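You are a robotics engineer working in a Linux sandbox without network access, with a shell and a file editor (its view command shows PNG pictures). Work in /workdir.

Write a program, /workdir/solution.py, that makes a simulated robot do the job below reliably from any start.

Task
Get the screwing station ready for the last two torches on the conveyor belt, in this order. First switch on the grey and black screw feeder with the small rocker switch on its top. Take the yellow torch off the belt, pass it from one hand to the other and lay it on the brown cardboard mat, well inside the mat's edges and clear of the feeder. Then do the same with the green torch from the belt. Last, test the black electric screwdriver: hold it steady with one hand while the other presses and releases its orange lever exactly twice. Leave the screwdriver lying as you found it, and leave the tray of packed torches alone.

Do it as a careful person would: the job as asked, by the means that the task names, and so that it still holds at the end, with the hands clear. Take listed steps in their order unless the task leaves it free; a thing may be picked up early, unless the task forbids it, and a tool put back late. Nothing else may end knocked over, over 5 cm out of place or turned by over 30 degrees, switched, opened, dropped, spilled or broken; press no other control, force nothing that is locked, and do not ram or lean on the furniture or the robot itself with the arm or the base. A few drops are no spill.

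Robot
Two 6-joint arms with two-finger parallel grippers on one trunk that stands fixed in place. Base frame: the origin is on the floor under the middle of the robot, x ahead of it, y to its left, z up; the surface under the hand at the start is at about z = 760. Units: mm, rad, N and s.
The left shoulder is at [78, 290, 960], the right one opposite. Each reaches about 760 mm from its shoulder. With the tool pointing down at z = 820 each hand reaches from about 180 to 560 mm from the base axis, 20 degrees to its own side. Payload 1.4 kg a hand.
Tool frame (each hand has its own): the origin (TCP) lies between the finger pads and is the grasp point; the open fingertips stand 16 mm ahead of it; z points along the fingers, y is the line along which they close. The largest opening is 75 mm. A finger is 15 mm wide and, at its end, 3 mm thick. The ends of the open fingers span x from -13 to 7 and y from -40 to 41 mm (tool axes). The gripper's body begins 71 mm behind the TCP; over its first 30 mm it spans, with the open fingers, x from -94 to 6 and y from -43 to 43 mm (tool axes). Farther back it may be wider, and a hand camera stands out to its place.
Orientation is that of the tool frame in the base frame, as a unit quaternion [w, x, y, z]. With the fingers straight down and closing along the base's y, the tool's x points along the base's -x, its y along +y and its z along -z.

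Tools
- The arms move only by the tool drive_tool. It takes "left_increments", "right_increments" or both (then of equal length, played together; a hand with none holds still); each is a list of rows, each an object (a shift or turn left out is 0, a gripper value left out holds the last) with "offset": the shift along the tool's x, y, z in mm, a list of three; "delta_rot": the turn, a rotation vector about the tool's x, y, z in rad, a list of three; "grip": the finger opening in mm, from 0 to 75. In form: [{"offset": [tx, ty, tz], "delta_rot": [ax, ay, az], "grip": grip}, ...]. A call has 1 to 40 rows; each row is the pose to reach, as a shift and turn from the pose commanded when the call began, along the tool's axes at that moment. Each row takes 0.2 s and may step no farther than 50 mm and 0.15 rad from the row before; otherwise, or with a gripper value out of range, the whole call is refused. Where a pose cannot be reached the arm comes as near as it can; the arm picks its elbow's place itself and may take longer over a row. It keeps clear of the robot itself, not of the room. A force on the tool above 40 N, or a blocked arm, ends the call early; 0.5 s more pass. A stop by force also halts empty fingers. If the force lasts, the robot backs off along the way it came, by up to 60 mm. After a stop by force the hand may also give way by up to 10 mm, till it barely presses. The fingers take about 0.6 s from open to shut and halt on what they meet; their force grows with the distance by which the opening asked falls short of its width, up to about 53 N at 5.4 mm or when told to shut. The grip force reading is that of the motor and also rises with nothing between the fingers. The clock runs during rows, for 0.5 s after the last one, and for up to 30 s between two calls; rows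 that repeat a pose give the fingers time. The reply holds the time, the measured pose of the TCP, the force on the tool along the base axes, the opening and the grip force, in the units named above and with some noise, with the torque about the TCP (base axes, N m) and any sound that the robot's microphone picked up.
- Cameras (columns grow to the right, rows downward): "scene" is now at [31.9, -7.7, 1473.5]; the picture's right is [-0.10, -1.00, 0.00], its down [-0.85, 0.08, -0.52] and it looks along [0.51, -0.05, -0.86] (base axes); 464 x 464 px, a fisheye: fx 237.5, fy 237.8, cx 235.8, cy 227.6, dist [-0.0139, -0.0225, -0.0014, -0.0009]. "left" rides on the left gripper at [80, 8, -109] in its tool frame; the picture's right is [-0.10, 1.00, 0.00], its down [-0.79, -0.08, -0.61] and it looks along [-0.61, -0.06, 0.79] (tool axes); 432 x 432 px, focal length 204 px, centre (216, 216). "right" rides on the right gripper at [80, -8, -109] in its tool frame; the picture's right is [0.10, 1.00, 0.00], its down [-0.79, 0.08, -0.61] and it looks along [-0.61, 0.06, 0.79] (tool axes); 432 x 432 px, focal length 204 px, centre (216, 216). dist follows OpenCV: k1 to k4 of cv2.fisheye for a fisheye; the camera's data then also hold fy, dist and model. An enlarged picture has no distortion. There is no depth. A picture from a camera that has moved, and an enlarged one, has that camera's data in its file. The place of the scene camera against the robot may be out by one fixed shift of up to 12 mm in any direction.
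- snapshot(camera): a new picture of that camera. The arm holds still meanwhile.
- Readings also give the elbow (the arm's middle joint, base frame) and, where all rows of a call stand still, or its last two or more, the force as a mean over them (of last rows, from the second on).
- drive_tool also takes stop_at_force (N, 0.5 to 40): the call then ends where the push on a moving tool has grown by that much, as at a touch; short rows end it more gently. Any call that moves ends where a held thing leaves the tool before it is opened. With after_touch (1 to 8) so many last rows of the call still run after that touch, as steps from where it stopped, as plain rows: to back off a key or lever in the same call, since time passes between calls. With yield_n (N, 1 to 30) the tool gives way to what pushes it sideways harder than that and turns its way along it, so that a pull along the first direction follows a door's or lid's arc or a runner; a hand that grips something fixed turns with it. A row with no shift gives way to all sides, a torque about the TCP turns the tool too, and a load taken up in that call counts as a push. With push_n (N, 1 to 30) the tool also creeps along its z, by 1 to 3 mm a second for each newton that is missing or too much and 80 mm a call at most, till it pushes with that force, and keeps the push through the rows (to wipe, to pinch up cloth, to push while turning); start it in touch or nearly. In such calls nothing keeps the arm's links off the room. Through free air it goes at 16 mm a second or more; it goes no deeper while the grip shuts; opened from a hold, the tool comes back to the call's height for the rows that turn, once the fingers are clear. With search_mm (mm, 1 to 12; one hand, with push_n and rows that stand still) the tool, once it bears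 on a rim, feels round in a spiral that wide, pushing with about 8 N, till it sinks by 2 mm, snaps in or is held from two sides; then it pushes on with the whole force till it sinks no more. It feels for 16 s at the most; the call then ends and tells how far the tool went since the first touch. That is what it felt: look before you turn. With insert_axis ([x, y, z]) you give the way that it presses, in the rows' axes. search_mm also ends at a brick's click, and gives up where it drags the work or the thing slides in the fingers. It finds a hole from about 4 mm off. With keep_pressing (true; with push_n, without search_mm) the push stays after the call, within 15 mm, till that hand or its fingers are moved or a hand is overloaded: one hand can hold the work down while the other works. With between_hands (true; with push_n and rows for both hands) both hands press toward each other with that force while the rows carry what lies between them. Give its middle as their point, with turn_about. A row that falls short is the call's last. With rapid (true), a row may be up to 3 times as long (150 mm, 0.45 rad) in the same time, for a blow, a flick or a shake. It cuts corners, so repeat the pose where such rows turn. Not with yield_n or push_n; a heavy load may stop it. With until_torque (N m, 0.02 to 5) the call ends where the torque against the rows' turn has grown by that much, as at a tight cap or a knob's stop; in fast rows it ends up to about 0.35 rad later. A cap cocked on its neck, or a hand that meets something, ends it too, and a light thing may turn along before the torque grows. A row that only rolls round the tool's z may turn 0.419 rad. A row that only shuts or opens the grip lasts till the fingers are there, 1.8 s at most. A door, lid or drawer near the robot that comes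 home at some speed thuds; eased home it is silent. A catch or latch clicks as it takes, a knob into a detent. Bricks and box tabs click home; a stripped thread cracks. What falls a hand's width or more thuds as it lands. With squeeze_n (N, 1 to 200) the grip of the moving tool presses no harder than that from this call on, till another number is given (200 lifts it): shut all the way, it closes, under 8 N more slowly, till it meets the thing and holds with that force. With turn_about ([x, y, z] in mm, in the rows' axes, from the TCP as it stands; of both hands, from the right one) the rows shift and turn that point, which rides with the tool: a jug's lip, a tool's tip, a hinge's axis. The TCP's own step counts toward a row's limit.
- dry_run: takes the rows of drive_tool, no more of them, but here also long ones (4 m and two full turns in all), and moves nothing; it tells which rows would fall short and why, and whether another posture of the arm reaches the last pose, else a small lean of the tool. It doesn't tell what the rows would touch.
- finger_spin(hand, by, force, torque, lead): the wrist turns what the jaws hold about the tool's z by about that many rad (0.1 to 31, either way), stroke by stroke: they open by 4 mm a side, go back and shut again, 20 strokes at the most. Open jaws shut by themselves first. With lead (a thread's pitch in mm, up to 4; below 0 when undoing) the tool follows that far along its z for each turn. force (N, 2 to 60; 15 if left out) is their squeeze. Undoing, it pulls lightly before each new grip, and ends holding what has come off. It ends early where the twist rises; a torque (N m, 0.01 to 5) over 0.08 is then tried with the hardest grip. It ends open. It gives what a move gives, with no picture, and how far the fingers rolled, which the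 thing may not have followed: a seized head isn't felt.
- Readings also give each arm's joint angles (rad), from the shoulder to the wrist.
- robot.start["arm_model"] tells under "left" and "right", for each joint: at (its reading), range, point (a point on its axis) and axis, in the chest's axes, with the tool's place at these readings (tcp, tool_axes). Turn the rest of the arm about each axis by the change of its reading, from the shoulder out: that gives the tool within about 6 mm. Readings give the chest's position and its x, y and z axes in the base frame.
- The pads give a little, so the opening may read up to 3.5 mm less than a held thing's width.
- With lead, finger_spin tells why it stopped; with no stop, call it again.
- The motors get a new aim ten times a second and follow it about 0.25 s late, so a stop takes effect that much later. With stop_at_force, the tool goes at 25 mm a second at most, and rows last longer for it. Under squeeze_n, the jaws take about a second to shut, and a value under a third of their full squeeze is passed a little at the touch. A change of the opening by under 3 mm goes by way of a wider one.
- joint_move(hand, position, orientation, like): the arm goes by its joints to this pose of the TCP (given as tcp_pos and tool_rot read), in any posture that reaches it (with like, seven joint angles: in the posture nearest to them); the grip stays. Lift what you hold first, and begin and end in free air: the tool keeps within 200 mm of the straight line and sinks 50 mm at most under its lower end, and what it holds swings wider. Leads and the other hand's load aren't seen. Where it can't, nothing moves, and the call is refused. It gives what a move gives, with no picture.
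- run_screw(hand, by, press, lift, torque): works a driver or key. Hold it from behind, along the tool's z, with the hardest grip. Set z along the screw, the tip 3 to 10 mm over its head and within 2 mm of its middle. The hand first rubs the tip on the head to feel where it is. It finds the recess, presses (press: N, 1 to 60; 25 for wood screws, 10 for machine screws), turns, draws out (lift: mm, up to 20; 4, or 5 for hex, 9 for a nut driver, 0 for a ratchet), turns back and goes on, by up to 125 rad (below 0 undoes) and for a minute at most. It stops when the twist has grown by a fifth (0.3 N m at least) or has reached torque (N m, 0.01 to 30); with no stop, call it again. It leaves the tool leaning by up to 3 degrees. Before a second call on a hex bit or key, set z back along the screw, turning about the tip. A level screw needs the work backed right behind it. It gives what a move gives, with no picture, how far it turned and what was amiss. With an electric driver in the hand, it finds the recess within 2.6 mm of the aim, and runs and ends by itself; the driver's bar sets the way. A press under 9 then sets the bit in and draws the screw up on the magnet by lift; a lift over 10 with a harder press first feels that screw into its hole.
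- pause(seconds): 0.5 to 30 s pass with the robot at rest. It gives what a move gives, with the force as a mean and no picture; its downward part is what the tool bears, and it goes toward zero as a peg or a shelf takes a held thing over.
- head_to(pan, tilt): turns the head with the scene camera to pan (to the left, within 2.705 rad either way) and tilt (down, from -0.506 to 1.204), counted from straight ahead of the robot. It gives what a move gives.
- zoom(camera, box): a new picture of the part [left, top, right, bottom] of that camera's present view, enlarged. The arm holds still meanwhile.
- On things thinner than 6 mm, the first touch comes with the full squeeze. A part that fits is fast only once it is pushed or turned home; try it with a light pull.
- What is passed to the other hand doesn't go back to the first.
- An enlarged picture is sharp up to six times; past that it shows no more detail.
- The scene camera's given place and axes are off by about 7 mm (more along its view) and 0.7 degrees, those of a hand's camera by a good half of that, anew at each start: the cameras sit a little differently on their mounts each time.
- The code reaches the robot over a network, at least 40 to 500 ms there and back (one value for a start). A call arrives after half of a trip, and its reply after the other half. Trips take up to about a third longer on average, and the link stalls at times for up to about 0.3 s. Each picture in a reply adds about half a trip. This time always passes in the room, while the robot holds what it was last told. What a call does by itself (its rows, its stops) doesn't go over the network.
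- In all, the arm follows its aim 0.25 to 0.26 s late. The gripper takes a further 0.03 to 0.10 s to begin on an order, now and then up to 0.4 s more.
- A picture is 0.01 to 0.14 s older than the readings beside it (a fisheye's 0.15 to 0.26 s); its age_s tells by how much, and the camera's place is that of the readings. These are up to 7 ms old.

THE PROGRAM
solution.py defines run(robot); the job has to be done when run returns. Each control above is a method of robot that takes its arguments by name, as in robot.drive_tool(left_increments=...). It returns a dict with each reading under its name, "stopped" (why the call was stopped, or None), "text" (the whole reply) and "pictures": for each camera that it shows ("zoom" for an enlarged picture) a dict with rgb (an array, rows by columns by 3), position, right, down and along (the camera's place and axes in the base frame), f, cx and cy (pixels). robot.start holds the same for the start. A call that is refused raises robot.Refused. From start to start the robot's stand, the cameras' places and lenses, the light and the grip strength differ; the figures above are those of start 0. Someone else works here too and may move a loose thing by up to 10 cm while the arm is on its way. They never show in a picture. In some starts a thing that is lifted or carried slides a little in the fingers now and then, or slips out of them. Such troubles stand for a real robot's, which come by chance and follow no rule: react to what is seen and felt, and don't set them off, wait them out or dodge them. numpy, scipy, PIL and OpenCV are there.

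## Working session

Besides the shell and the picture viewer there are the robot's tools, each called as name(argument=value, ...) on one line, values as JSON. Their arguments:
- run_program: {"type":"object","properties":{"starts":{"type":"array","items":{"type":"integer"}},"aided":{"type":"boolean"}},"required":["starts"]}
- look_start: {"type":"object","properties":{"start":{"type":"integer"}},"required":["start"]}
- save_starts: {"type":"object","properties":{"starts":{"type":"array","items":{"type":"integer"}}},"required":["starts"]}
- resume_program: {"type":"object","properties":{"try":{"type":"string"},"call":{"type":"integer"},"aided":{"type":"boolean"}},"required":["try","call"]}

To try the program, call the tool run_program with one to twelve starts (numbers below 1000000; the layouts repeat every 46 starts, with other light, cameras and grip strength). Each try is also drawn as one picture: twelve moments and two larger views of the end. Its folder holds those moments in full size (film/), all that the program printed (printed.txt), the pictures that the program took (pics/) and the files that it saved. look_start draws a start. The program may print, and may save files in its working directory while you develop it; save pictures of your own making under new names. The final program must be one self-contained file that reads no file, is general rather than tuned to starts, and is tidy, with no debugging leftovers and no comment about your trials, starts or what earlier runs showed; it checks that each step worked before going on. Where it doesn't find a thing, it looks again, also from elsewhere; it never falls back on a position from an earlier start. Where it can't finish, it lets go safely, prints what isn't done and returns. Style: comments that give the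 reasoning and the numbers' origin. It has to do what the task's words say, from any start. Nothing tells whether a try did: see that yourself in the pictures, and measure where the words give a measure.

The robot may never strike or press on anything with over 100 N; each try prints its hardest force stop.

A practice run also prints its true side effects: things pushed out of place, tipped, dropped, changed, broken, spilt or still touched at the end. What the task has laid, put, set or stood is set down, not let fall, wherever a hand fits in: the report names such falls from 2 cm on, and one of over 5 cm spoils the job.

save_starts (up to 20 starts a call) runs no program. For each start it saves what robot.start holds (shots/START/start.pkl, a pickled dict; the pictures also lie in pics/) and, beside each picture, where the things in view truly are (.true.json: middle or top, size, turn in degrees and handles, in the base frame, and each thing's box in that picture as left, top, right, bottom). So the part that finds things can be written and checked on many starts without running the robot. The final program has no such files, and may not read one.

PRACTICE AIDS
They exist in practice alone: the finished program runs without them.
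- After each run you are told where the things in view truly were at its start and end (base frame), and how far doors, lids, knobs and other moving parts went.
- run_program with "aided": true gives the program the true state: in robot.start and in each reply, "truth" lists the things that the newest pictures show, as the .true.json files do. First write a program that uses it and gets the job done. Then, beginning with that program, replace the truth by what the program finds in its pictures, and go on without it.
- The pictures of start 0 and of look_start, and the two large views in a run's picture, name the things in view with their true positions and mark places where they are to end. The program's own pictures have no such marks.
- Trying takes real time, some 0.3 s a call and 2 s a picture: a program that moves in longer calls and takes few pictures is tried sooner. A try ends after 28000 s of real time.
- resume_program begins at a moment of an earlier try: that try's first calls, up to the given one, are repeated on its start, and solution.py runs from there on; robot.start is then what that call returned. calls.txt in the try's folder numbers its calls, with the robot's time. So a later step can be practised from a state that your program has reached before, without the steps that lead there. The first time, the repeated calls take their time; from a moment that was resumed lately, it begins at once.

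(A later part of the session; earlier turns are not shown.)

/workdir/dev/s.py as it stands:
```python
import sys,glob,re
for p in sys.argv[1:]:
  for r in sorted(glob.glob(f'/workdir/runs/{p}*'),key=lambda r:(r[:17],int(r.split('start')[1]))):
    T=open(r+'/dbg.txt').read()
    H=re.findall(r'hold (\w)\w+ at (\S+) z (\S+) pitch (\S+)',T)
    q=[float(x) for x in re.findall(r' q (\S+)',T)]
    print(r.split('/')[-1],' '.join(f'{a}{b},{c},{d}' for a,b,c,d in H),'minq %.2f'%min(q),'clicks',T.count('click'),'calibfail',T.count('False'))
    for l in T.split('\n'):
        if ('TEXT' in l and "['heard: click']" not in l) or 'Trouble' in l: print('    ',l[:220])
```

run_program(starts=[11,13,14,15,16,17,18,19,20,21])

```text
start 11: the program ran to its end; ended at 139 s after 94 calls; force stops 0; side effects: none; picture: runs/014_start11/film.png
truly, at the start (base frame, mm): unscrewed torch middle [553.0, 100.0, 782.0], turned -90.0 degrees; taped cardboard mat top [335.0, 120.0, 762.0], turned -90.0 degrees; unscrewed torch middle [554.0, 220.0, 782.0], turned -90.0 degrees; electric screwdriver middle [276.0, -193.0, 782.0], turned -165.0 degrees; screwdriver lever middle [264.0, -196.0, 799.0], turned to -0.0 degrees (shut 0.0, open 4.0); direction switch middle [285.0, -263.0, 795.0], slid to 0.0 (shut 0.0, open 6.0); screw box middle [369.0, -293.0, 790.0], turned -88.0 degrees; feeder plug middle [459.0, -420.0, 845.0], turned -90.0 degrees; torch plug slider middle [258.0, 307.0, 860.0], slid to 0.0 (shut 0.0, open 16.0); torch switch middle [343.0, 307.0, 872.0], slid to -0.0 (shut 0.0, open 5.0); screwed torch middle [321.0, 311.0, 853.0], turned 92.0 degrees; bit box middle [290.0, -425.0, 771.0], turned -94.0 degrees; spare bit middle [304.0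, -425.0, 766.0], turned 179.0 degrees; spare bit middle [290.0, -425.0, 766.0], turned 176.0 degrees; spare bit middle [277.0, -425.0, 766.0], turned 173.0 degrees; feeder cord middle [445.0, -321.0, 771.0]
truly, at the end (base frame, mm): unscrewed torch middle [341.0, 85.0, 785.0], turned 92.0 degrees; taped cardboard mat top [335.0, 120.0, 762.0], turned -90.0 degrees; unscrewed torch middle [554.0, 220.0, 782.0], turned -90.0 degrees; electric screwdriver middle [276.0, -193.0, 782.0], turned -165.0 degrees; screwdriver lever middle [264.0, -196.0, 799.0], turned to -0.0 degrees (shut 0.0, open 4.0); screwdriver bit middle [243.0, -65.0, 781.0], turned to -0.0 degrees (shut 0.0, open 360.0); torch switch middle [343.0, 307.0, 872.0], slid to -0.0 (shut 0.0, open 5.0); screwed torch middle [321.0, 311.0, 853.0], turned 92.0 degrees; screw feeder middle [408.0, -107.0, 832.0], turned -93.0 degrees; screwed torch middle [312.0, 406.0, 834.0], turned 83.0 degrees; torch plug slider middle [258.0, 307.0, 860.0], slid to 0.0 (shut 0.0, open 16.0); screwed torch middle [325.0, 327.0, 791.0], turned -88.0 degrees; screwed torch middle [280.0, 353.0, 824.0], turned -62.0 degrees; screwed torch middle [276.0, 446.0, 825.0], turned -61.0 degrees; screwed torch middle [265.0, 547.0, 874.0], turned 118.0 degrees; screwed torch middle [260.0, 497.0, 835.0], turned 105.0 degrees
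truly, parts that move: screwdriver lever turns from 0 (shut) to 4 (open) degrees: -0 at the start, -0 to -0 on the way, -0 at the end; direction switch slides from 0 (shut) to 6 (open) mm: 0 at the start, 0 to 0 on the way, 0 at the end; torch plug slider slides from 0 (shut) to 16 (open) mm: 0 at the start, 0 to 0 on the way, 0 at the end; torch switch slides from 0 (shut) to 5 (open) mm: -0 at the start, -0 to -0 on the way, -0 at the end; feeder power switch turns from -12 (shut) to 12 (open) degrees: -12 at the start, -12 to 12 on the way, 12 at the end; screwdriver bit turns from 0 (shut) to 360 (open) degrees: -0 at the start, -0 to -0 on the way, -0 at the end
Trouble (pass and lay the yellow torch): the right hand could not reach
Trouble (pass and lay the yellow torch): the right hand could not reach
Trouble (pass and lay the yellow torch): the right hand could not reach
Trouble (pass and lay the yellow torch): the right hand could not reach
Trouble (pass and lay the yellow torch): the right hand could not reach
Trouble (pass and lay the yellow torch): the right hand could not reach
Trouble (pass and lay the yellow torch): the right hand could not reach
Trouble (pass and lay the yellow torch): the right hand could not reach
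Not done: pass and lay the yellow torch; pass and lay the green torch; see that both torches lie well; test the screwdriver; see that the torches still lie well

start 13: the program ran to its end; ended at 321 s after 196 calls; force stops 0; side effects: none; picture: runs/014_start13/film.png
truly, at the start (base frame, mm): feeder power switch middle [571.0, -157.0, 904.0], turned to -12.0 degrees (shut -12.0, open 12.0); unscrewed torch middle [653.0, 100.0, 782.0], turned -90.0 degrees; taped cardboard mat top [435.0, 120.0, 762.0], turned -90.0 degrees; unscrewed torch middle [654.0, 220.0, 782.0], turned -90.0 degrees; electric screwdriver middle [376.0, -193.0, 782.0], turned -165.0 degrees; screwdriver lever middle [364.0, -196.0, 799.0], turned to -0.0 degrees (shut 0.0, open 4.0); torch plug slider middle [350.0, 303.0, 861.0], slid to 0.0 (shut 0.0, open 16.0); torch switch middle [436.0, 304.0, 873.0], slid to -0.0 (shut 0.0, open 5.0); screwed torch middle [413.0, 308.0, 853.0], turned 92.0 degrees; screwdriver bit middle [343.0, -65.0, 781.0], turned to -0.0 degrees (shut 0.0, open 360.0); screwed torch middle [379.0, 352.0, 824.0], turned -63.0 degrees; screw feeder middle [508.0, -108.0, 832.0], turned -94.0 degrees; screwed torch middle [425.0, 327.0, 791.0], turned -88.0 degrees; screwed torch middle [413.0, 404.0, 834.0], turned 86.0 degrees; screwed torch middle [377.0, 381.0, 788.0], turned -88.0 degrees; screw box middle [469.0, -293.0, 790.0], turned -88.0 degrees
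truly, at the end (base frame, mm): feeder power switch middle [569.0, -158.0, 904.0], turned to 12.0 degrees (shut -12.0, open 12.0); unscrewed torch middle [462.0, 126.0, 785.0], turned -44.0 degrees; taped cardboard mat top [435.0, 120.0, 762.0], turned -90.0 degrees; unscrewed torch middle [654.0, 220.0, 782.0], turned -90.0 degrees; electric screwdriver middle [376.0, -193.0, 782.0], turned -165.0 degrees; screwdriver lever middle [364.0, -196.0, 799.0], turned to -0.0 degrees (shut 0.0, open 4.0); screwed torch middle [413.0, 308.0, 853.0], turned 92.0 degrees; torch plug slider middle [350.0, 303.0, 861.0], slid to 0.0 (shut 0.0, open 16.0); screwed torch middle [413.0, 404.0, 834.0], turned 86.0 degrees; screwed torch middle [379.0, 352.0, 824.0], turned -63.0 degrees; screwed torch middle [376.0, 444.0, 826.0], turned -61.0 degrees; screwed torch middle [425.0, 327.0, 791.0], turned -88.0 degrees; screwed torch middle [377.0, 381.0, 788.0], turned -88.0 degrees; screwed torch middle [360.0, 496.0, 835.0], turned 105.0 degrees; screwed torch middle [415.0, 438.0, 788.0], turned -89.0 degrees; screwed torch middle [366.0, 546.0, 874.0], turned 118.0 degrees
truly, parts that move: feeder power switch turns from -12 (shut) to 12 (open) degrees: -12 at the start, -12 to 12 on the way, 12 at the end; screwdriver lever turns from 0 (shut) to 4 (open) degrees: -0 at the start, -0 to -0 on the way, -0 at the end; torch plug slider slides from 0 (shut) to 16 (open) mm: 0 at the start, 0 to 0 on the way, 0 at the end; torch switch slides from 0 (shut) to 5 (open) mm: -0 at the start, -0 to -0 on the way, -0 at the end; screwdriver bit turns from 0 (shut) to 360 (open) degrees: -0 at the start, -0 to -0 on the way, -0 at the end; direction switch slides from 0 (shut) to 6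 (open) mm: 0 at the start, 0 to 0 on the way, 0 at the end
Trouble (switch on the feeder): the rocker has not tipped
Trouble (pass and lay the yellow torch): the yellow torch is not where it was seen
Trouble (pass and lay the yellow torch): the yellow torch is not where it was seen
Trouble (pass and lay the yellow torch): the yellow torch is not where it was seen
Trouble (pass and lay the yellow torch): the yellow torch is not where it was seen
Trouble (pass and lay the yellow torch): the yellow torch is not where it was seen
Trouble (pass and lay the yellow torch): the yellow torch is not where it was seen
Trouble (pass and lay the yellow torch): the yellow torch is not where it was seen
Trouble (pass and lay the yellow torch): the yellow torch is not where it was seen
Not done: pass and lay the yellow torch; pass and lay the green torch; see that both torches lie well; test the screwdriver; see that the torches still lie well

start 14: the program ran to its end; ended at 274 s after 189 calls; force stops 0; side effects: none; picture: runs/014_start14/film.png
truly, at the start (base frame, mm): feeder power switch middle [521.0, -157.0, 904.0], turned to -12.0 degrees (shut -12.0, open 12.0); unscrewed torch middle [603.0, 100.0, 782.0], turned -90.0 degrees; taped cardboard mat top [385.0, 120.0, 762.0], turned -90.0 degrees; unscrewed torch middle [604.0, 220.0, 782.0], turned -90.0 degrees; electric screwdriver middle [326.0, -193.0, 782.0], turned -165.0 degrees; screwdriver lever middle [314.0, -196.0, 799.0], turned to -0.0 degrees (shut 0.0, open 4.0); torch plug slider middle [300.0, 303.0, 861.0], slid to 0.0 (shut 0.0, open 16.0); torch switch middle [385.0, 304.0, 873.0], slid to -0.0 (shut 0.0, open 5.0); screwed torch middle [363.0, 308.0, 853.0],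 turned 92.0 degrees; spare bit middle [327.0, -425.0, 766.0], turned 173.0 degrees; bit box middle [340.0, -425.0, 771.0], turned -94.0 degrees; spare bit middle [340.0, -425.0, 766.0], turned 176.0 degrees; spare bit middle [354.0, -425.0, 766.0], turned 179.0 degrees; screwdriver cord middle [268.0, -551.0, 766.0]; screwed torch middle [329.0, 352.0, 824.0], turned -63.0 degrees; count slip middle [370.0, -530.0, 761.0], its own corners [[323.0, -486.0, 760.0], [313.0, -559.0, 760.0], [417.0, -574.0, 760.0], [427.0, -501.0, 760.0]], 100% lying open
truly, at the end (base frame, mm): feeder power switch middle [521.0, -157.0, 904.0], turned to 12.0 degrees (shut -12.0, open 12.0); unscrewed torch middle [386.0, 82.0, 785.0], turned 87.0 degrees; taped cardboard mat top [385.0, 120.0, 762.0], turned -90.0 degrees; unscrewed torch middle [402.0, 189.0, 785.0], turned 102.0 degrees; electric screwdriver middle [326.0, -193.0, 781.0], turned -165.0 degrees; screwdriver lever middle [314.0, -196.0, 799.0], turned to -0.0 degrees (shut 0.0, open 4.0); torch switch middle [385.0, 304.0, 873.0], slid to -0.0 (shut 0.0, open 5.0); feeder plug middle [509.0, -420.0, 845.0], turned -90.0 degrees; torch switch middle [382.0, 423.0, 846.0], slid to -0.0 (shut 0.0, open 5.0); screwed torch middle [363.0, 308.0, 853.0], turned 92.0 degrees; screwed torch middle [363.0, 404.0, 834.0], turned 86.0 degrees; torch plug slider middle [300.0, 303.0, 861.0], slid to 0.0 (shut 0.0, open 16.0); screwed torch middle [329.0, 352.0, 824.0], turned -63.0 degrees; screwed torch middle [326.0, 444.0, 826.0], turned -61.0 degrees; screw box middle [420.0, -293.0, 790.0], turned -88.0 degrees; screwed torch middle [365.0, 438.0, 788.0], turned -89.0 degrees
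truly, parts that move: feeder power switch turns from -12 (shut) to 12 (open) degrees: -12 at the start, -12 to 12 on the way, 12 at the end; screwdriver lever turns from 0 (shut) to 4 (open) degrees: -0 at the start, -0 to 3.6 on the way, -0 at the end; torch plug slider slides from 0 (shut) to 16 (open) mm: 0 at the start, 0 to 0 on the way, 0 at the end; torch switch slides from 0 (shut) to 5 (open) mm: -0 at the start, -0 to -0 on the way, -0 at the end; direction switch slides from 0 (shut) to 6 (open) mm: 0 at the start, 0 to 0 on the way, 0 at the end; screwdriver bit turns from 0 (shut) to 360 (open) degrees: -0 at the start, -0 to 35327.4 on the way, 35327.4 at the end

start 15: the program ran to its end; ended at 292 s after 189 calls; force stops 0; side effects: none; picture: runs/014_start15/film.png
truly, at the start (base frame, mm): feeder power switch middle [521.0, -107.0, 904.0], turned to -12.0 degrees (shut -12.0, open 12.0); unscrewed torch middle [603.0, 150.0, 782.0], turned -90.0 degrees; taped cardboard mat top [385.0, 170.0, 762.0], turned -90.0 degrees; unscrewed torch middle [604.0, 270.0, 782.0], turned -90.0 degrees; electric screwdriver middle [326.0, -143.0, 782.0], turned -165.0 degrees; screwdriver lever middle [314.0, -146.0, 799.0], turned to -0.0 degrees (shut 0.0, open 4.0); screwdriver cord middle [267.0, -501.0, 766.0]; spare bit middle [327.0, -375.0, 766.0], turned 173.0 degrees; bit box middle [340.0, -375.0, 771.0], turned -94.0 degrees; spare bit middle [340.0, -375.0, 766.0], turned 176.0 degrees; torch plug slider middle [300.0, 353.0, 861.0], slid to 0.0 (shut 0.0, open 16.0); spare bit middle [353.0, -375.0, 766.0], turned 179.0 degrees; torch switch middle [386.0, 354.0, 873.0], slid to -0.0 (shut 0.0, open 5.0); count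 slip middle [370.0, -480.0, 761.0], its own corners [[323.0, -436.0, 760.0], [313.0, -509.0, 760.0], [417.0, -524.0, 760.0], [427.0, -451.0, 760.0]], 100% lying open; screwed torch middle [363.0, 358.0, 853.0], turned 92.0 degrees; screwdriver bit middle [293.0, -15.0, 781.0], turned to -0.0 degrees (shut 0.0, open 360.0)
truly, at the end (base frame, mm): feeder power switch middle [521.0, -107.0, 904.0], turned to 12.0 degrees (shut -12.0, open 12.0); unscrewed torch middle [403.0, 131.0, 785.0], turned 108.0 degrees; taped cardboard mat top [385.0, 170.0, 762.0], turned -90.0 degrees; unscrewed torch middle [361.0, 226.0, 785.0], turned 123.0 degrees; electric screwdriver middle [327.0, -144.0, 781.0], turned -165.0 degrees; screwdriver lever middle [314.0, -147.0, 799.0], turned to -0.0 degrees (shut 0.0, open 4.0); torch switch middle [386.0, 354.0, 873.0], slid to -0.0 (shut 0.0, open 5.0); feeder plug middle [509.0, -370.0, 845.0], turned -90.0 degrees; screwed torch middle [363.0, 358.0, 853.0], turned 92.0 degrees; torch plug slider middle [300.0, 353.0, 861.0], slid to 0.0 (shut 0.0, open 16.0); screwed torch middle [363.0, 454.0, 834.0], turned 86.0 degrees; screwed torch middle [329.0, 402.0, 824.0], turned -63.0 degrees; screwed torch middle [326.0, 494.0, 826.0], turned -61.0 degrees; spare bit middle [353.0, -375.0, 766.0], turned 179.0 degrees; screw box middle [420.0, -243.0, 790.0], turned -88.0 degrees; bit box middle [340.0, -375.0, 771.0], turned -94.0 degrees
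truly, parts that move: feeder power switch turns from -12 (shut) to 12 (open) degrees: -12 at the start, -12 to 12 on the way, 12 at the end; screwdriver lever turns from 0 (shut) to 4 (open) degrees: -0 at the start, -0 to 3.6 on the way, -0 at the end; torch plug slider slides from 0 (shut) to 16 (open) mm: 0 at the start, 0 to 0 on the way, 0 at the end; torch switch slides from 0 (shut) to 5 (open) mm: -0 at the start, -0 to -0 on the way, -0 at the end; screwdriver bit turns from 0 (shut) to 360 (open) degrees: -0 at the start, -0 to 32879.3 on the way, 32879.3 at the end; direction switch slides from 0 (shut) to 6 (open) mm: 0 at the start, 0 to 0 on the way, 0 at the end

start 16: the program ran to its end; ended at 329 s after 194 calls; force stops 0; side effects: none; picture: runs/014_start16/film.png
truly, at the start (base frame, mm): feeder power switch middle [471.0, -157.0, 904.0], turned to -12.0 degrees (shut -12.0, open 12.0); unscrewed torch middle [553.0, 100.0, 782.0], turned -90.0 degrees; taped cardboard mat top [335.0, 120.0, 762.0], turned -90.0 degrees; unscrewed torch middle [554.0, 220.0, 782.0], turned -90.0 degrees; electric screwdriver middle [276.0, -193.0, 782.0], turned -165.0 degrees; screwdriver lever middle [264.0, -196.0, 799.0], turned to -0.0 degrees (shut 0.0, open 4.0); direction switch middle [285.0, -263.0, 795.0], slid to 0.0 (shut 0.0, open 6.0); screw box middle [369.0, -293.0, 790.0], turned -88.0 degrees; torch plug slider middle [258.0, 307.0, 861.0], slid to 0.0 (shut 0.0, open 16.0); feeder plug middle [459.0, -420.0, 845.0], turned -90.0 degrees; torch switch middle [343.0, 307.0, 872.0], slid to -0.0 (shut 0.0, open 5.0); screwed torch middle [321.0, 311.0, 853.0], turned 92.0 degrees; bit box middle [290.0, -425.0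, 771.0], turned -94.0 degrees; spare bit middle [304.0, -425.0, 766.0], turned 179.0 degrees; spare bit middle [290.0, -425.0, 766.0], turned 176.0 degrees; spare bit middle [277.0, -425.0, 766.0], turned 173.0 degrees
truly, at the end (base frame, mm): feeder power switch middle [471.0, -157.0, 904.0], turned to 12.0 degrees (shut -12.0, open 12.0); unscrewed torch middle [361.0, 56.0, 785.0], turned 89.0 degrees; taped cardboard mat top [335.0, 120.0, 762.0], turned -90.0 degrees; unscrewed torch middle [344.0, 169.0, 785.0], turned 103.0 degrees; electric screwdriver middle [276.0, -193.0, 781.0], turned -165.0 degrees; screwdriver lever middle [263.0, -196.0, 799.0], turned to -0.0 degrees (shut 0.0, open 4.0); torch switch middle [343.0, 307.0, 872.0], slid to -0.0 (shut 0.0, open 5.0); feeder plug middle [459.0, -420.0, 845.0], turned -90.0 degrees; screwed torch middle [321.0, 311.0, 853.0], turned 92.0 degrees; screwed torch middle [312.0, 406.0, 834.0], turned 83.0 degrees; torch plug slider middle [258.0, 307.0, 861.0], slid to 0.0 (shut 0.0, open 16.0); screwed torch middle [280.0, 353.0, 824.0], turned -62.0 degrees; screwed torch middle [325.0, 327.0, 791.0], turned -88.0 degrees; feeder cord middle [445.0, -321.0, 771.0]; screw box middle [369.0, -293.0, 790.0], turned -88.0 degrees; screwed torch middle [276.0, 445.0, 825.0], turned -61.0 degrees
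truly, parts that move: feeder power switch turns from -12 (shut) to 12 (open) degrees: -12 at the start, -12 to 12 on the way, 12 at the end; screwdriver lever turns from 0 (shut) to 4 (open) degrees: -0 at the start, -0 to 3.6 on the way, -0 at the end; direction switch slides from 0 (shut) to 6 (open) mm: 0 at the start, 0 to 0 on the way, 0 at the end; torch plug slider slides from 0 (shut) to 16 (open) mm: 0 at the start, 0 to 0 on the way, 0 at the end; torch switch slides from 0 (shut) to 5 (open) mm: -0 at the start, -0 to -0 on the way, -0 at the end; screwdriver bit turns from 0 (shut) to 360 (open) degrees: -0 at the start, -0 to 49944.8 on the way, 49944.8 at the end

start 17: the program ran to its end; ended at 316 s after 181 calls; force stops 0; side effects: none; picture: runs/014_start17/film.png
truly, at the start (base frame, mm): unscrewed torch middle [603.0, 50.0, 782.0], turned -90.0 degrees; taped cardboard mat top [385.0, 70.0, 762.0], turned -90.0 degrees; unscrewed torch middle [604.0, 170.0, 782.0], turned -90.0 degrees; electric screwdriver middle [326.0, -243.0, 782.0], turned -165.0 degrees; screwdriver lever middle [314.0, -246.0, 799.0], turned to -0.0 degrees (shut 0.0, open 4.0); torch plug slider middle [300.0, 253.0, 861.0], slid to 0.0 (shut 0.0, open 16.0); torch switch middle [386.0, 254.0, 873.0], slid to -0.0 (shut 0.0, open 5.0); screwed torch middle [363.0, 258.0, 853.0], turned 92.0 degrees; spare bit middle [327.0, -475.0, 766.0], turned 173.0 degrees; bit box middle [340.0, -475.0, 771.0], turned -94.0 degrees; spare bit middle [340.0, -475.0, 766.0], turned 176.0 degrees; spare bit middle [353.0, -475.0, 766.0], turned 179.0 degrees; screwdriver cord middle [267.0, -601.0, 766.0]; screwed torch middle [329.0, 302.0, 824.0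], turned -63.0 degrees; count slip middle [370.0, -580.0, 761.0], its own corners [[323.0, -536.0, 760.0], [313.0, -609.0, 760.0], [417.0, -624.0, 760.0], [427.0, -551.0, 760.0]], 100% lying open; feeder plug middle [509.0, -470.0, 845.0], turned -90.0 degrees
truly, at the end (base frame, mm): feeder power switch middle [521.0, -207.0, 904.0], turned to 12.0 degrees (shut -12.0, open 12.0); unscrewed torch middle [393.0, 22.0, 785.0], turned 90.0 degrees; taped cardboard mat top [385.0, 70.0, 762.0], turned -90.0 degrees; unscrewed torch middle [405.0, 130.0, 785.0], turned 89.0 degrees; electric screwdriver middle [327.0, -243.0, 781.0], turned -165.0 degrees; screwdriver lever middle [314.0, -246.0, 799.0], turned to -0.0 degrees (shut 0.0, open 4.0); torch switch middle [386.0, 254.0, 873.0], slid to -0.0 (shut 0.0, open 5.0); screwed torch middle [363.0, 354.0, 834.0], turned 86.0 degrees; feeder plug middle [509.0, -470.0, 845.0], turned -90.0 degrees; screwed torch middle [316.0, 496.0, 874.0], turned 118.0 degrees; screwed torch middle [326.0, 394.0, 826.0], turned -61.0 degrees; screwed torch middle [363.0, 258.0, 853.0], turned 92.0 degrees; screwed torch middle [310.0, 446.0, 835.0], turned 105.0 degrees; screw box middle [419.0, -343.0, 790.0], turned -88.0 degrees; screwed torch middle [329.0, 302.0, 824.0], turned -63.0 degrees; screwed torch middle [365.0, 388.0, 788.0], turned -89.0 degrees
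truly, parts that move: screwdriver lever turns from 0 (shut) to 4 (open) degrees: -0 at the start, -0 to 3.6 on the way, -0 at the end; torch plug slider slides from 0 (shut) to 16 (open) mm: 0 at the start, 0 to 0 on the way, 0 at the end; torch switch slides from 0 (shut) to 5 (open) mm: -0 at the start, -0 to -0 on the way, -0 at the end; feeder power switch turns from -12 (shut) to 12 (open) degrees: -12 at the start, -12 to 12 on the way, 12 at the end; direction switch slides from 0 (shut) to 6 (open) mm: 0 at the start, 0 to 0 on the way, 0 at the end; screwdriver bit turns from 0 (shut) to 360 (open) degrees: -0 at the start, -0 to 36789.1 on the way, 36789.1 at the end

start 18: the program ran to its end; ended at 272 s after 197 calls; force stops 0; side effects: none; picture: runs/014_start18/film.png
truly, at the start (base frame, mm): unscrewed torch middle [653.0, 100.0, 782.0], turned -90.0 degrees; taped cardboard mat top [435.0, 120.0, 762.0], turned -90.0 degrees; unscrewed torch middle [654.0, 220.0, 782.0], turned -90.0 degrees; electric screwdriver middle [376.0, -193.0, 782.0], turned -165.0 degrees; screwdriver lever middle [364.0, -196.0, 799.0], turned to -0.0 degrees (shut 0.0, open 4.0); screwdriver cord middle [318.0, -551.0, 766.0]; spare bit middle [377.0, -425.0, 766.0], turned 173.0 degrees; bit box middle [390.0, -425.0, 771.0], turned -94.0 degrees; spare bit middle [390.0, -425.0, 766.0], turned 176.0 degrees; torch plug slider middle [350.0, 303.0, 861.0], slid to 0.0 (shut 0.0, open 16.0); spare bit middle [404.0, -425.0, 766.0], turned 179.0 degrees; screwdriver bit middle [343.0, -65.0, 781.0], turned to -0.0 degrees (shut 0.0, open 360.0); count slip middle [420.0, -530.0, 761.0], its own corners [[373.0, -486.0, 760.0], [363.0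, -559.0, 760.0], [467.0, -574.0, 760.0], [477.0, -501.0, 760.0]], 100% lying open; screwed torch middle [413.0, 308.0, 853.0], turned 92.0 degrees; torch switch middle [435.0, 304.0, 873.0], slid to -0.0 (shut 0.0, open 5.0); feeder plug middle [559.0, -420.0, 845.0], turned -90.0 degrees
truly, at the end (base frame, mm): feeder power switch middle [571.0, -157.0, 904.0], turned to 12.0 degrees (shut -12.0, open 12.0); unscrewed torch middle [443.0, 95.0, 785.0], turned 105.0 degrees; taped cardboard mat top [435.0, 120.0, 762.0], turned -90.0 degrees; unscrewed torch middle [450.0, 186.0, 785.0], turned 105.0 degrees; electric screwdriver middle [376.0, -193.0, 782.0], turned -164.0 degrees; screwdriver lever middle [363.0, -196.0, 799.0], turned to -0.0 degrees (shut 0.0, open 4.0); torch switch middle [435.0, 304.0, 873.0], slid to -0.0 (shut 0.0, open 5.0); screwed torch middle [413.0, 404.0, 834.0], turned 86.0 degrees; screwed torch middle [413.0, 308.0, 853.0], turned 92.0 degrees; torch plug slider middle [350.0, 303.0, 861.0], slid to 0.0 (shut 0.0, open 16.0); screwed torch middle [376.0, 444.0, 826.0], turned -61.0 degrees; feeder plug middle [559.0, -420.0, 845.0], turned -90.0 degrees; screwed torch middle [379.0, 352.0, 824.0], turned -63.0 degrees; screwed torch middle [365.0, 547.0, 874.0], turned 118.0 degrees; screwed torch middle [360.0, 496.0, 835.0], turned 105.0 degrees; screwed torch middle [377.0, 381.0, 788.0], turned -87.0 degrees
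truly, parts that move: screwdriver lever turns from 0 (shut) to 4 (open) degrees: -0 at the start, -0 to 3.6 on the way, -0 at the end; torch plug slider slides from 0 (shut) to 16 (open) mm: 0 at the start, 0 to 0 on the way, 0 at the end; screwdriver bit turns from 0 (shut) to 360 (open) degrees: -0 at the start, -0 to 29349.7 on the way, 29349.7 at the end; torch switch slides from 0 (shut) to 5 (open) mm: -0 at the start, -0 to -0 on the way, -0 at the end; feeder power switch turns from -12 (shut) to 12 (open) degrees: -12 at the start, -12 to 12 on the way, 12 at the end; direction switch slides from 0 (shut) to 6 (open) mm: 0 at the start, 0 to 0 on the way, -0 at the end

start 19: the program ran to its end; ended at 271 s after 206 calls; force stops 0; side effects: none; picture: runs/014_start19/film.png
truly, at the start (base frame, mm): feeder power switch middle [521.0, -157.0, 904.0], turned to -12.0 degrees (shut -12.0, open 12.0); unscrewed torch middle [603.0, 100.0, 782.0], turned -90.0 degrees; taped cardboard mat top [385.0, 120.0, 762.0], turned -90.0 degrees; unscrewed torch middle [604.0, 220.0, 782.0], turned -90.0 degrees; electric screwdriver middle [326.0, -193.0, 782.0], turned -165.0 degrees; screwdriver lever middle [314.0, -196.0, 799.0], turned to -0.0 degrees (shut 0.0, open 4.0); torch plug slider middle [300.0, 303.0, 861.0], slid to 0.0 (shut 0.0, open 16.0); spare bit middle [327.0, -425.0, 766.0], turned 173.0 degrees; bit box middle [340.0, -425.0, 771.0], turned -94.0 degrees; spare bit middle [340.0, -425.0, 766.0], turned 176.0 degrees; screwdriver cord middle [267.0, -551.0, 766.0]; spare bit middle [353.0, -425.0, 766.0], turned 179.0 degrees; torch switch middle [386.0, 304.0, 873.0], slid to -0.0 (shut 0.0, open 5.0);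 screwed torch middle [363.0, 308.0, 853.0], turned 92.0 degrees; count slip middle [370.0, -530.0, 761.0], its own corners [[323.0, -486.0, 760.0], [313.0, -559.0, 760.0], [417.0, -574.0, 760.0], [427.0, -501.0, 760.0]], 100% lying open; feeder plug middle [509.0, -420.0, 845.0], turned -90.0 degrees
truly, at the end (base frame, mm): feeder power switch middle [521.0, -157.0, 904.0], turned to 12.0 degrees (shut -12.0, open 12.0); unscrewed torch middle [387.0, 78.0, 785.0], turned 88.0 degrees; taped cardboard mat top [385.0, 120.0, 762.0], turned -90.0 degrees; unscrewed torch middle [385.0, 181.0, 785.0], turned 103.0 degrees; electric screwdriver middle [327.0, -192.0, 782.0], turned -165.0 degrees; screwdriver lever middle [314.0, -196.0, 799.0], turned to -0.0 degrees (shut 0.0, open 4.0); torch switch middle [386.0, 304.0, 873.0], slid to -0.0 (shut 0.0, open 5.0); screwed torch middle [363.0, 308.0, 853.0], turned 92.0 degrees; feeder plug middle [509.0, -420.0, 845.0], turned -90.0 degrees; screwed torch middle [363.0, 404.0, 834.0], turned 86.0 degrees; torch plug slider middle [300.0, 303.0, 861.0], slid to 0.0 (shut 0.0, open 16.0); screwed torch middle [329.0, 352.0, 824.0], turned -63.0 degrees; screwed torch middle [326.0, 444.0, 826.0], turned -61.0 degrees; screwed torch middle [375.0, 327.0, 791.0], turned -88.0 degrees; screw box middle [420.0, -293.0, 790.0], turned -88.0 degrees; screwed torch middle [365.0, 438.0, 788.0], turned -89.0 degrees
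truly, parts that move: feeder power switch turns from -12 (shut) to 12 (open) degrees: -12 at the start, -12 to 12 on the way, 12 at the end; screwdriver lever turns from 0 (shut) to 4 (open) degrees: -0 at the start, -0 to 3.6 on the way, -0 at the end; torch plug slider slides from 0 (shut) to 16 (open) mm: 0 at the start, 0 to 0 on the way, 0 at the end; torch switch slides from 0 (shut) to 5 (open) mm: -0 at the start, -0 to -0 on the way, -0 at the end; direction switch slides from 0 (shut) to 6 (open) mm: 0 at the start, 0 to 0 on the way, 0 at the end; screwdriver bit turns from 0 (shut) to 360 (open) degrees: -0 at the start, -0 to 39700.7 on the way, 39700.7 at the end

start 20: the program ran to its end; ended at 242 s after 183 calls; force stops 0; side effects: none; picture: runs/014_start20/film.png
truly, at the start (base frame, mm): unscrewed torch middle [603.0, 150.0, 782.0], turned -90.0 degrees; taped cardboard mat top [385.0, 170.0, 762.0], turned -90.0 degrees; unscrewed torch middle [604.0, 270.0, 782.0], turned -90.0 degrees; electric screwdriver middle [326.0, -143.0, 782.0], turned -165.0 degrees; screwdriver lever middle [314.0, -146.0, 799.0], turned to -0.0 degrees (shut 0.0, open 4.0); screwdriver cord middle [267.0, -501.0, 766.0]; spare bit middle [327.0, -375.0, 766.0], turned 173.0 degrees; bit box middle [340.0, -375.0, 771.0], turned -94.0 degrees; spare bit middle [340.0, -375.0, 766.0], turned 176.0 degrees; spare bit middle [353.0, -375.0, 766.0], turned 179.0 degrees; torch plug slider middle [300.0, 353.0, 861.0], slid to 0.0 (shut 0.0, open 16.0); torch switch middle [386.0, 354.0, 873.0], slid to -0.0 (shut 0.0, open 5.0); count slip middle [370.0, -480.0, 761.0], its own corners [[323.0, -436.0, 760.0], [313.0, -509.0, 760.0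], [417.0, -524.0, 760.0], [427.0, -451.0, 760.0]], 100% lying open; screwed torch middle [363.0, 358.0, 853.0], turned 92.0 degrees; screwdriver bit middle [293.0, -15.0, 781.0], turned to -0.0 degrees (shut 0.0, open 360.0); feeder plug middle [509.0, -370.0, 845.0], turned -90.0 degrees
truly, at the end (base frame, mm): feeder power switch middle [521.0, -107.0, 904.0], turned to 12.0 degrees (shut -12.0, open 12.0); unscrewed torch middle [428.0, 131.0, 785.0], turned 123.0 degrees; taped cardboard mat top [385.0, 170.0, 762.0], turned -90.0 degrees; unscrewed torch middle [366.0, 210.0, 785.0], turned 124.0 degrees; electric screwdriver middle [327.0, -143.0, 781.0], turned -166.0 degrees; screwdriver lever middle [315.0, -146.0, 799.0], turned to -0.0 degrees (shut 0.0, open 4.0); torch switch middle [386.0, 354.0, 873.0], slid to -0.0 (shut 0.0, open 5.0); screwed torch middle [363.0, 358.0, 853.0], turned 92.0 degrees; feeder plug middle [509.0, -370.0, 845.0], turned -90.0 degrees; torch plug slider middle [300.0, 353.0, 861.0], slid to 0.0 (shut 0.0, open 16.0); screwed torch middle [363.0, 454.0, 834.0], turned 86.0 degrees; screwed torch middle [329.0, 402.0, 824.0], turned -63.0 degrees; screwed torch middle [326.0, 494.0, 826.0], turned -61.0 degrees; screwed torch middle [327.0, 431.0, 788.0], turned -88.0 degrees; spare bit middle [353.0, -375.0, 766.0], turned 179.0 degrees; screw box middle [419.0, -243.0, 790.0], turned -88.0 degrees
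truly, parts that move: screwdriver lever turns from 0 (shut) to 4 (open) degrees: -0 at the start, -0 to 3.6 on the way, -0 at the end; torch plug slider slides from 0 (shut) to 16 (open) mm: 0 at the start, 0 to 0 on the way, 0 at the end; torch switch slides from 0 (shut) to 5 (open) mm: -0 at the start, -0 to -0 on the way, -0 at the end; screwdriver bit turns from 0 (shut) to 360 (open) degrees: -0 at the start, -0 to 38619.3 on the way, 38619.3 at the end; feeder power switch turns from -12 (shut) to 12 (open) degrees: -12 at the start, -12 to 12 on the way, 12 at the end; direction switch slides from 0 (shut) to 6 (open) mm: 0 at the start, 0 to 0 on the way, 0 at the end

start 21: the program ran to its end; ended at 174 s after 114 calls; force stops 0; side effects: none; picture: runs/014_start21/film.png
truly, at the start (base frame, mm): feeder power switch middle [471.0, -157.0, 904.0], turned to -12.0 degrees (shut -12.0, open 12.0); unscrewed torch middle [553.0, 100.0, 782.0], turned -90.0 degrees; taped cardboard mat top [335.0, 120.0, 762.0], turned -90.0 degrees; unscrewed torch middle [554.0, 220.0, 782.0], turned -90.0 degrees; electric screwdriver middle [276.0, -193.0, 782.0], turned -165.0 degrees; screwdriver lever middle [264.0, -196.0, 799.0], turned to -0.0 degrees (shut 0.0, open 4.0); torch switch middle [345.0, 307.0, 872.0], slid to -0.0 (shut 0.0, open 5.0); direction switch middle [285.0, -263.0, 795.0], slid to 0.0 (shut 0.0, open 6.0); torch plug slider middle [260.0, 307.0, 860.0], slid to 0.0 (shut 0.0, open 16.0); screwed torch middle [322.0, 311.0, 853.0], turned 92.0 degrees; screw box middle [369.0, -293.0, 790.0], turned -88.0 degrees; feeder plug middle [459.0, -420.0, 845.0], turned -90.0 degrees; bit box middle [290.0, -425.0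, 771.0], turned -94.0 degrees; spare bit middle [304.0, -425.0, 766.0], turned 179.0 degrees; spare bit middle [290.0, -425.0, 766.0], turned 176.0 degrees; screwed torch middle [280.0, 353.0, 824.0], turned -62.0 degrees
truly, at the end (base frame, mm): feeder power switch middle [471.0, -157.0, 904.0], turned to 12.0 degrees (shut -12.0, open 12.0); unscrewed torch middle [347.0, 77.0, 785.0], turned 92.0 degrees; taped cardboard mat top [335.0, 120.0, 762.0], turned -90.0 degrees; unscrewed torch middle [554.0, 220.0, 782.0], turned -90.0 degrees; electric screwdriver middle [276.0, -193.0, 782.0], turned -165.0 degrees; torch switch middle [345.0, 307.0, 872.0], slid to -0.0 (shut 0.0, open 5.0); screwdriver bit middle [243.0, -65.0, 781.0], turned to -0.0 degrees (shut 0.0, open 360.0); screwed torch middle [322.0, 311.0, 853.0], turned 92.0 degrees; screw feeder middle [408.0, -107.0, 832.0], turned -93.0 degrees; screwed torch middle [312.0, 406.0, 834.0], turned 83.0 degrees; torch plug slider middle [260.0, 307.0, 860.0], slid to 0.0 (shut 0.0, open 16.0); screwed torch middle [280.0, 353.0, 824.0], turned -62.0 degrees; screwed torch middle [276.0, 445.0, 825.0], turned -61.0 degrees; screwed torch middle [277.0, 382.0, 789.0], turned -87.0 degrees; reflector middle [459.0, 504.0, 773.0], turned 50.0 degrees; screwed torch middle [260.0, 497.0, 835.0], turned 106.0 degrees
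truly, parts that move: feeder power switch turns from -12 (shut) to 12 (open) degrees: -12 at the start, -12 to 12 on the way, 12 at the end; screwdriver lever turns from 0 (shut) to 4 (open) degrees: -0 at the start, -0 to -0 on the way, -0 at the end; torch switch slides from 0 (shut) to 5 (open) mm: -0 at the start, -0 to -0 on the way, -0 at the end; direction switch slides from 0 (shut) to 6 (open) mm: 0 at the start, 0 to 0 on the way, 0 at the end; torch plug slider slides from 0 (shut) to 16 (open) mm: 0 at the start, 0 to 0 on the way, 0 at the end; screwdriver bit turns from 0 (shut) to 360 (open) degrees: -0 at the start, -0 to -0 on the way, -0 at the end
Trouble (pass and lay the yellow torch): the right hand could not reach
Trouble (pass and lay the yellow torch): the right hand could not reach
Trouble (pass and lay the yellow torch): the right hand could not reach
Trouble (pass and lay the yellow torch): the right hand could not reach
Trouble (pass and lay the yellow torch): the right hand could not reach
Trouble (pass and lay the yellow torch): the right hand could not reach
Trouble (pass and lay the yellow torch): the right hand could not reach
Trouble (pass and lay the yellow torch): the right hand could not reach
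Not done: pass and lay the yellow torch; pass and lay the green torch; see that both torches lie well; test the screwdriver; see that the torches still lie well
```

```bash
cd /workdir && python3 dev/s.py 014
```

```text
014_start11 l-65,3,43 l-62,2,43 r18,1,41 r18,3,43 minq 0.84 clicks 1 calibfail 0
      76 118.8 TEXT ["right hand out of reach, approached as far as the arm can: row 3 (row 3: the arm would meet the robot's body; short by 12.0 mm and 0.0 rad)"]
      76 118.8 ## Trouble (pass and lay the yellow torch): the right hand could not reach
      78 121.1 TEXT ["right hand out of reach, approached as far as the arm can: row 1 (row 1: the arm would meet the robot's body; short by 11.0 mm and 0.0 rad)"]
      78 121.1 ## Trouble (pass and lay the yellow torch): the right hand could not reach
      80 123.4 TEXT ["right hand out of reach, approached as far as the arm can: row 1 (row 1: the arm would meet the robot's body; short by 10.0 mm and 0.0 rad)"]
      80 123.4 ## Trouble (pass and lay the yellow torch): the right hand could not reach
      82 125.7 TEXT ["right hand out of reach, approached as far as the arm can: row 1 (row 1: the arm would meet the robot's body; short by 11.0 mm and 0.0 rad)"]
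      82 125.7 ## Trouble (pass and lay the yellow torch): the right hand could not reach
      84 128.0 TEXT ["right hand out of reach, approached as far as the arm can: row 1 (row 1: the arm would meet the robot's body; short by 10.0 mm and 0.0 rad)"]
      84 128.0 ## Trouble (pass and lay the yellow torch): the right hand could not reach
      86 130.2 TEXT ["right hand out of reach, approached as far as the arm can: row 1 (row 1: the arm would meet the robot's body; short by 11.0 mm and 0.0 rad)"]
      86 130.2 ## Trouble (pass and lay the yellow torch): the right hand could not reach
      88 132.5 TEXT ["right hand out of reach, approached as far as the arm can: row 1 (row 1: the arm would meet the robot's body; short by 11.0 mm and 0.0 rad)"]
      88 132.5 ## Trouble (pass and lay the yellow torch): the right hand could not reach
      90 134.8 TEXT ["right hand out of reach, approached as far as the arm can: row 1 (row 1: the arm would meet the robot's body; short by 12.0 mm and 0.0 rad)"]
      90 134.8 ## Trouble (pass and lay the yellow torch): the right hand could not reach
      92 137.0 TEXT ["right hand out of reach, approached as far as the arm can: row 1 (row 1: the arm would meet the robot's body; short by 12.0 mm and 0.0 rad)"]
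      94 139.3 TEXT ["right hand out of reach, approached as far as the arm can: row 1 (row 1: the arm would meet the robot's body; short by 13.0 mm and 0.0 rad)"]
014_start13 l-62,-0,33 l-63,-1,33 l-63,-0,33 minq 0.33 clicks 2 calibfail 1
      44  59.0 ## Trouble (switch on the feeder): the rocker has not tipped
      82 112.8 ## Trouble (pass and lay the yellow torch): the yellow torch is not where it was seen
     131 187.2 ## Trouble (pass and lay the yellow torch): the yellow torch is not where it was seen
     157 242.2 ## Trouble (pass and lay the yellow torch): the yellow torch is not where it was seen
     164 256.4 ## Trouble (pass and lay the yellow torch): the yellow torch is not where it was seen
     171 270.4 ## Trouble (pass and lay the yellow torch): the yellow torch is not where it was seen
     178 284.2 ## Trouble (pass and lay the yellow torch): the yellow torch is not where it was seen
     185 298.6 ## Trouble (pass and lay the yellow torch): the yellow torch is not where it was seen
     192 312.6 ## Trouble (pass and lay the yellow torch): the yellow torch is not where it was seen
014_start14 l-62,3,43 l-61,3,44 r16,3,43 r15,5,44 l-60,5,43 l-61,5,43 r16,4,44 r16,4,44 minq 0.69 clicks 3 calibfail 0
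014_start15 l-60,2,44 l-60,2,44 r17,8,46 r17,7,44 l-63,4,43 l-65,4,44 r17,1,42 r17,2,43 minq 0.79 clicks 3 calibfail 0
014_start16 l-62,4,43 l-62,4,43 r17,5,41 r17,6,43 l-61,3,43 l-61,3,43 r18,-0,41 r18,1,43 minq 0.71 clicks 3 calibfail 0
014_start17 l-62,0,44 l-61,1,44 r18,2,41 r18,4,43 l-62,4,43 l-60,4,43 r17,1,41 r17,2,43 minq 0.75 clicks 3 calibfail 0
014_start18 l-60,1,44 l-59,1,44 r19,2,42 r20,3,43 l-60,0,45 l-61,1,45 r20,1,45 r20,-1,43 minq 0.75 clicks 3 calibfail 0
014_start19 l-62,2,43 l-60,1,43 r16,2,44 r16,3,44 l-61,4,43 l-59,4,43 r15,1,41 r16,2,43 minq 0.81 clicks 3 calibfail 0
014_start20 l-61,5,43 l-60,5,43 r18,2,42 r18,3,44 l-63,0,44 l-63,1,46 r15,3,44 r15,4,44 minq 0.78 clicks 3 calibfail 0
014_start21 l-60,-1,45 l-60,-2,44 r18,4,40 r17,5,42 minq 0.90 clicks 1 calibfail 0
      96 151.9 TEXT ["right hand out of reach, approached as far as the arm can: row 3 (row 3: the arm would meet the robot's body; short by 6.0 mm and 0.0 rad)"]
      96 151.9 ## Trouble (pass and lay the yellow torch): the right hand could not reach
      98 154.4 TEXT ["right hand out of reach, approached as far as the arm can: row 1 (row 1: the arm would meet the robot's body; short by 12.0 mm and 0.0 rad)"]
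      98 154.4 ## Trouble (pass and lay the yellow torch): the right hand could not reach
     100 156.8 TEXT ["right hand out of reach, approached as far as the arm can: row 1 (row 1: the arm would meet the robot's body; short by 11.0 mm and 0.0 rad)"]
     100 156.8 ## Trouble (pass and lay the yellow torch): the right hand could not reach
     102 159.3 TEXT ["right hand out of reach, approached as far as the arm can: row 1 (row 1: the arm would meet the robot's body; short by 11.0 mm and 0.0 rad)"]
     102 159.3 ## Trouble (pass and lay the yellow torch): the right hand could not reach
     104 161.8 TEXT ["right hand out of reach, approached as far as the arm can: row 1 (row 1: the arm would meet the robot's body; short by 13.0 mm and 0.0 rad)"]
     104 161.8 ## Trouble (pass and lay the yellow torch): the right hand could not reach
     106 164.2 TEXT ["right hand out of reach, approached as far as the arm can: row 1 (row 1: the arm would meet the robot's body; short by 12.0 mm and 0.0 rad)"]
     106 164.2 ## Trouble (pass and lay the yellow torch): the right hand could not reach
     108 166.7 TEXT ["right hand out of reach, approached as far as the arm can: row 1 (row 1: the arm would meet the robot's body; short by 12.0 mm and 0.0 rad)"]
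     108 166.7 ## Trouble (pass and lay the yellow torch): the right hand could not reach
     110 169.2 TEXT ["right hand out of reach, approached as far as the arm can: row 1 (row 1: the arm would meet the robot's body; short by 12.0 mm and 0.0 rad)"]
     110 169.2 ## Trouble (pass and lay the yellow torch): the right hand could not reach
     112 171.6 TEXT ["right hand out of reach, approached as far as the arm can: row 1 (row 1: the arm would meet the robot's body; short by 12.0 mm and 0.0 rad)"]
     114 174.1 TEXT ["right hand out of reach, approached as far as the arm can: row 1 (row 1: the arm would meet the robot's body; short by 13.0 mm and 0.0 rad)"]
```

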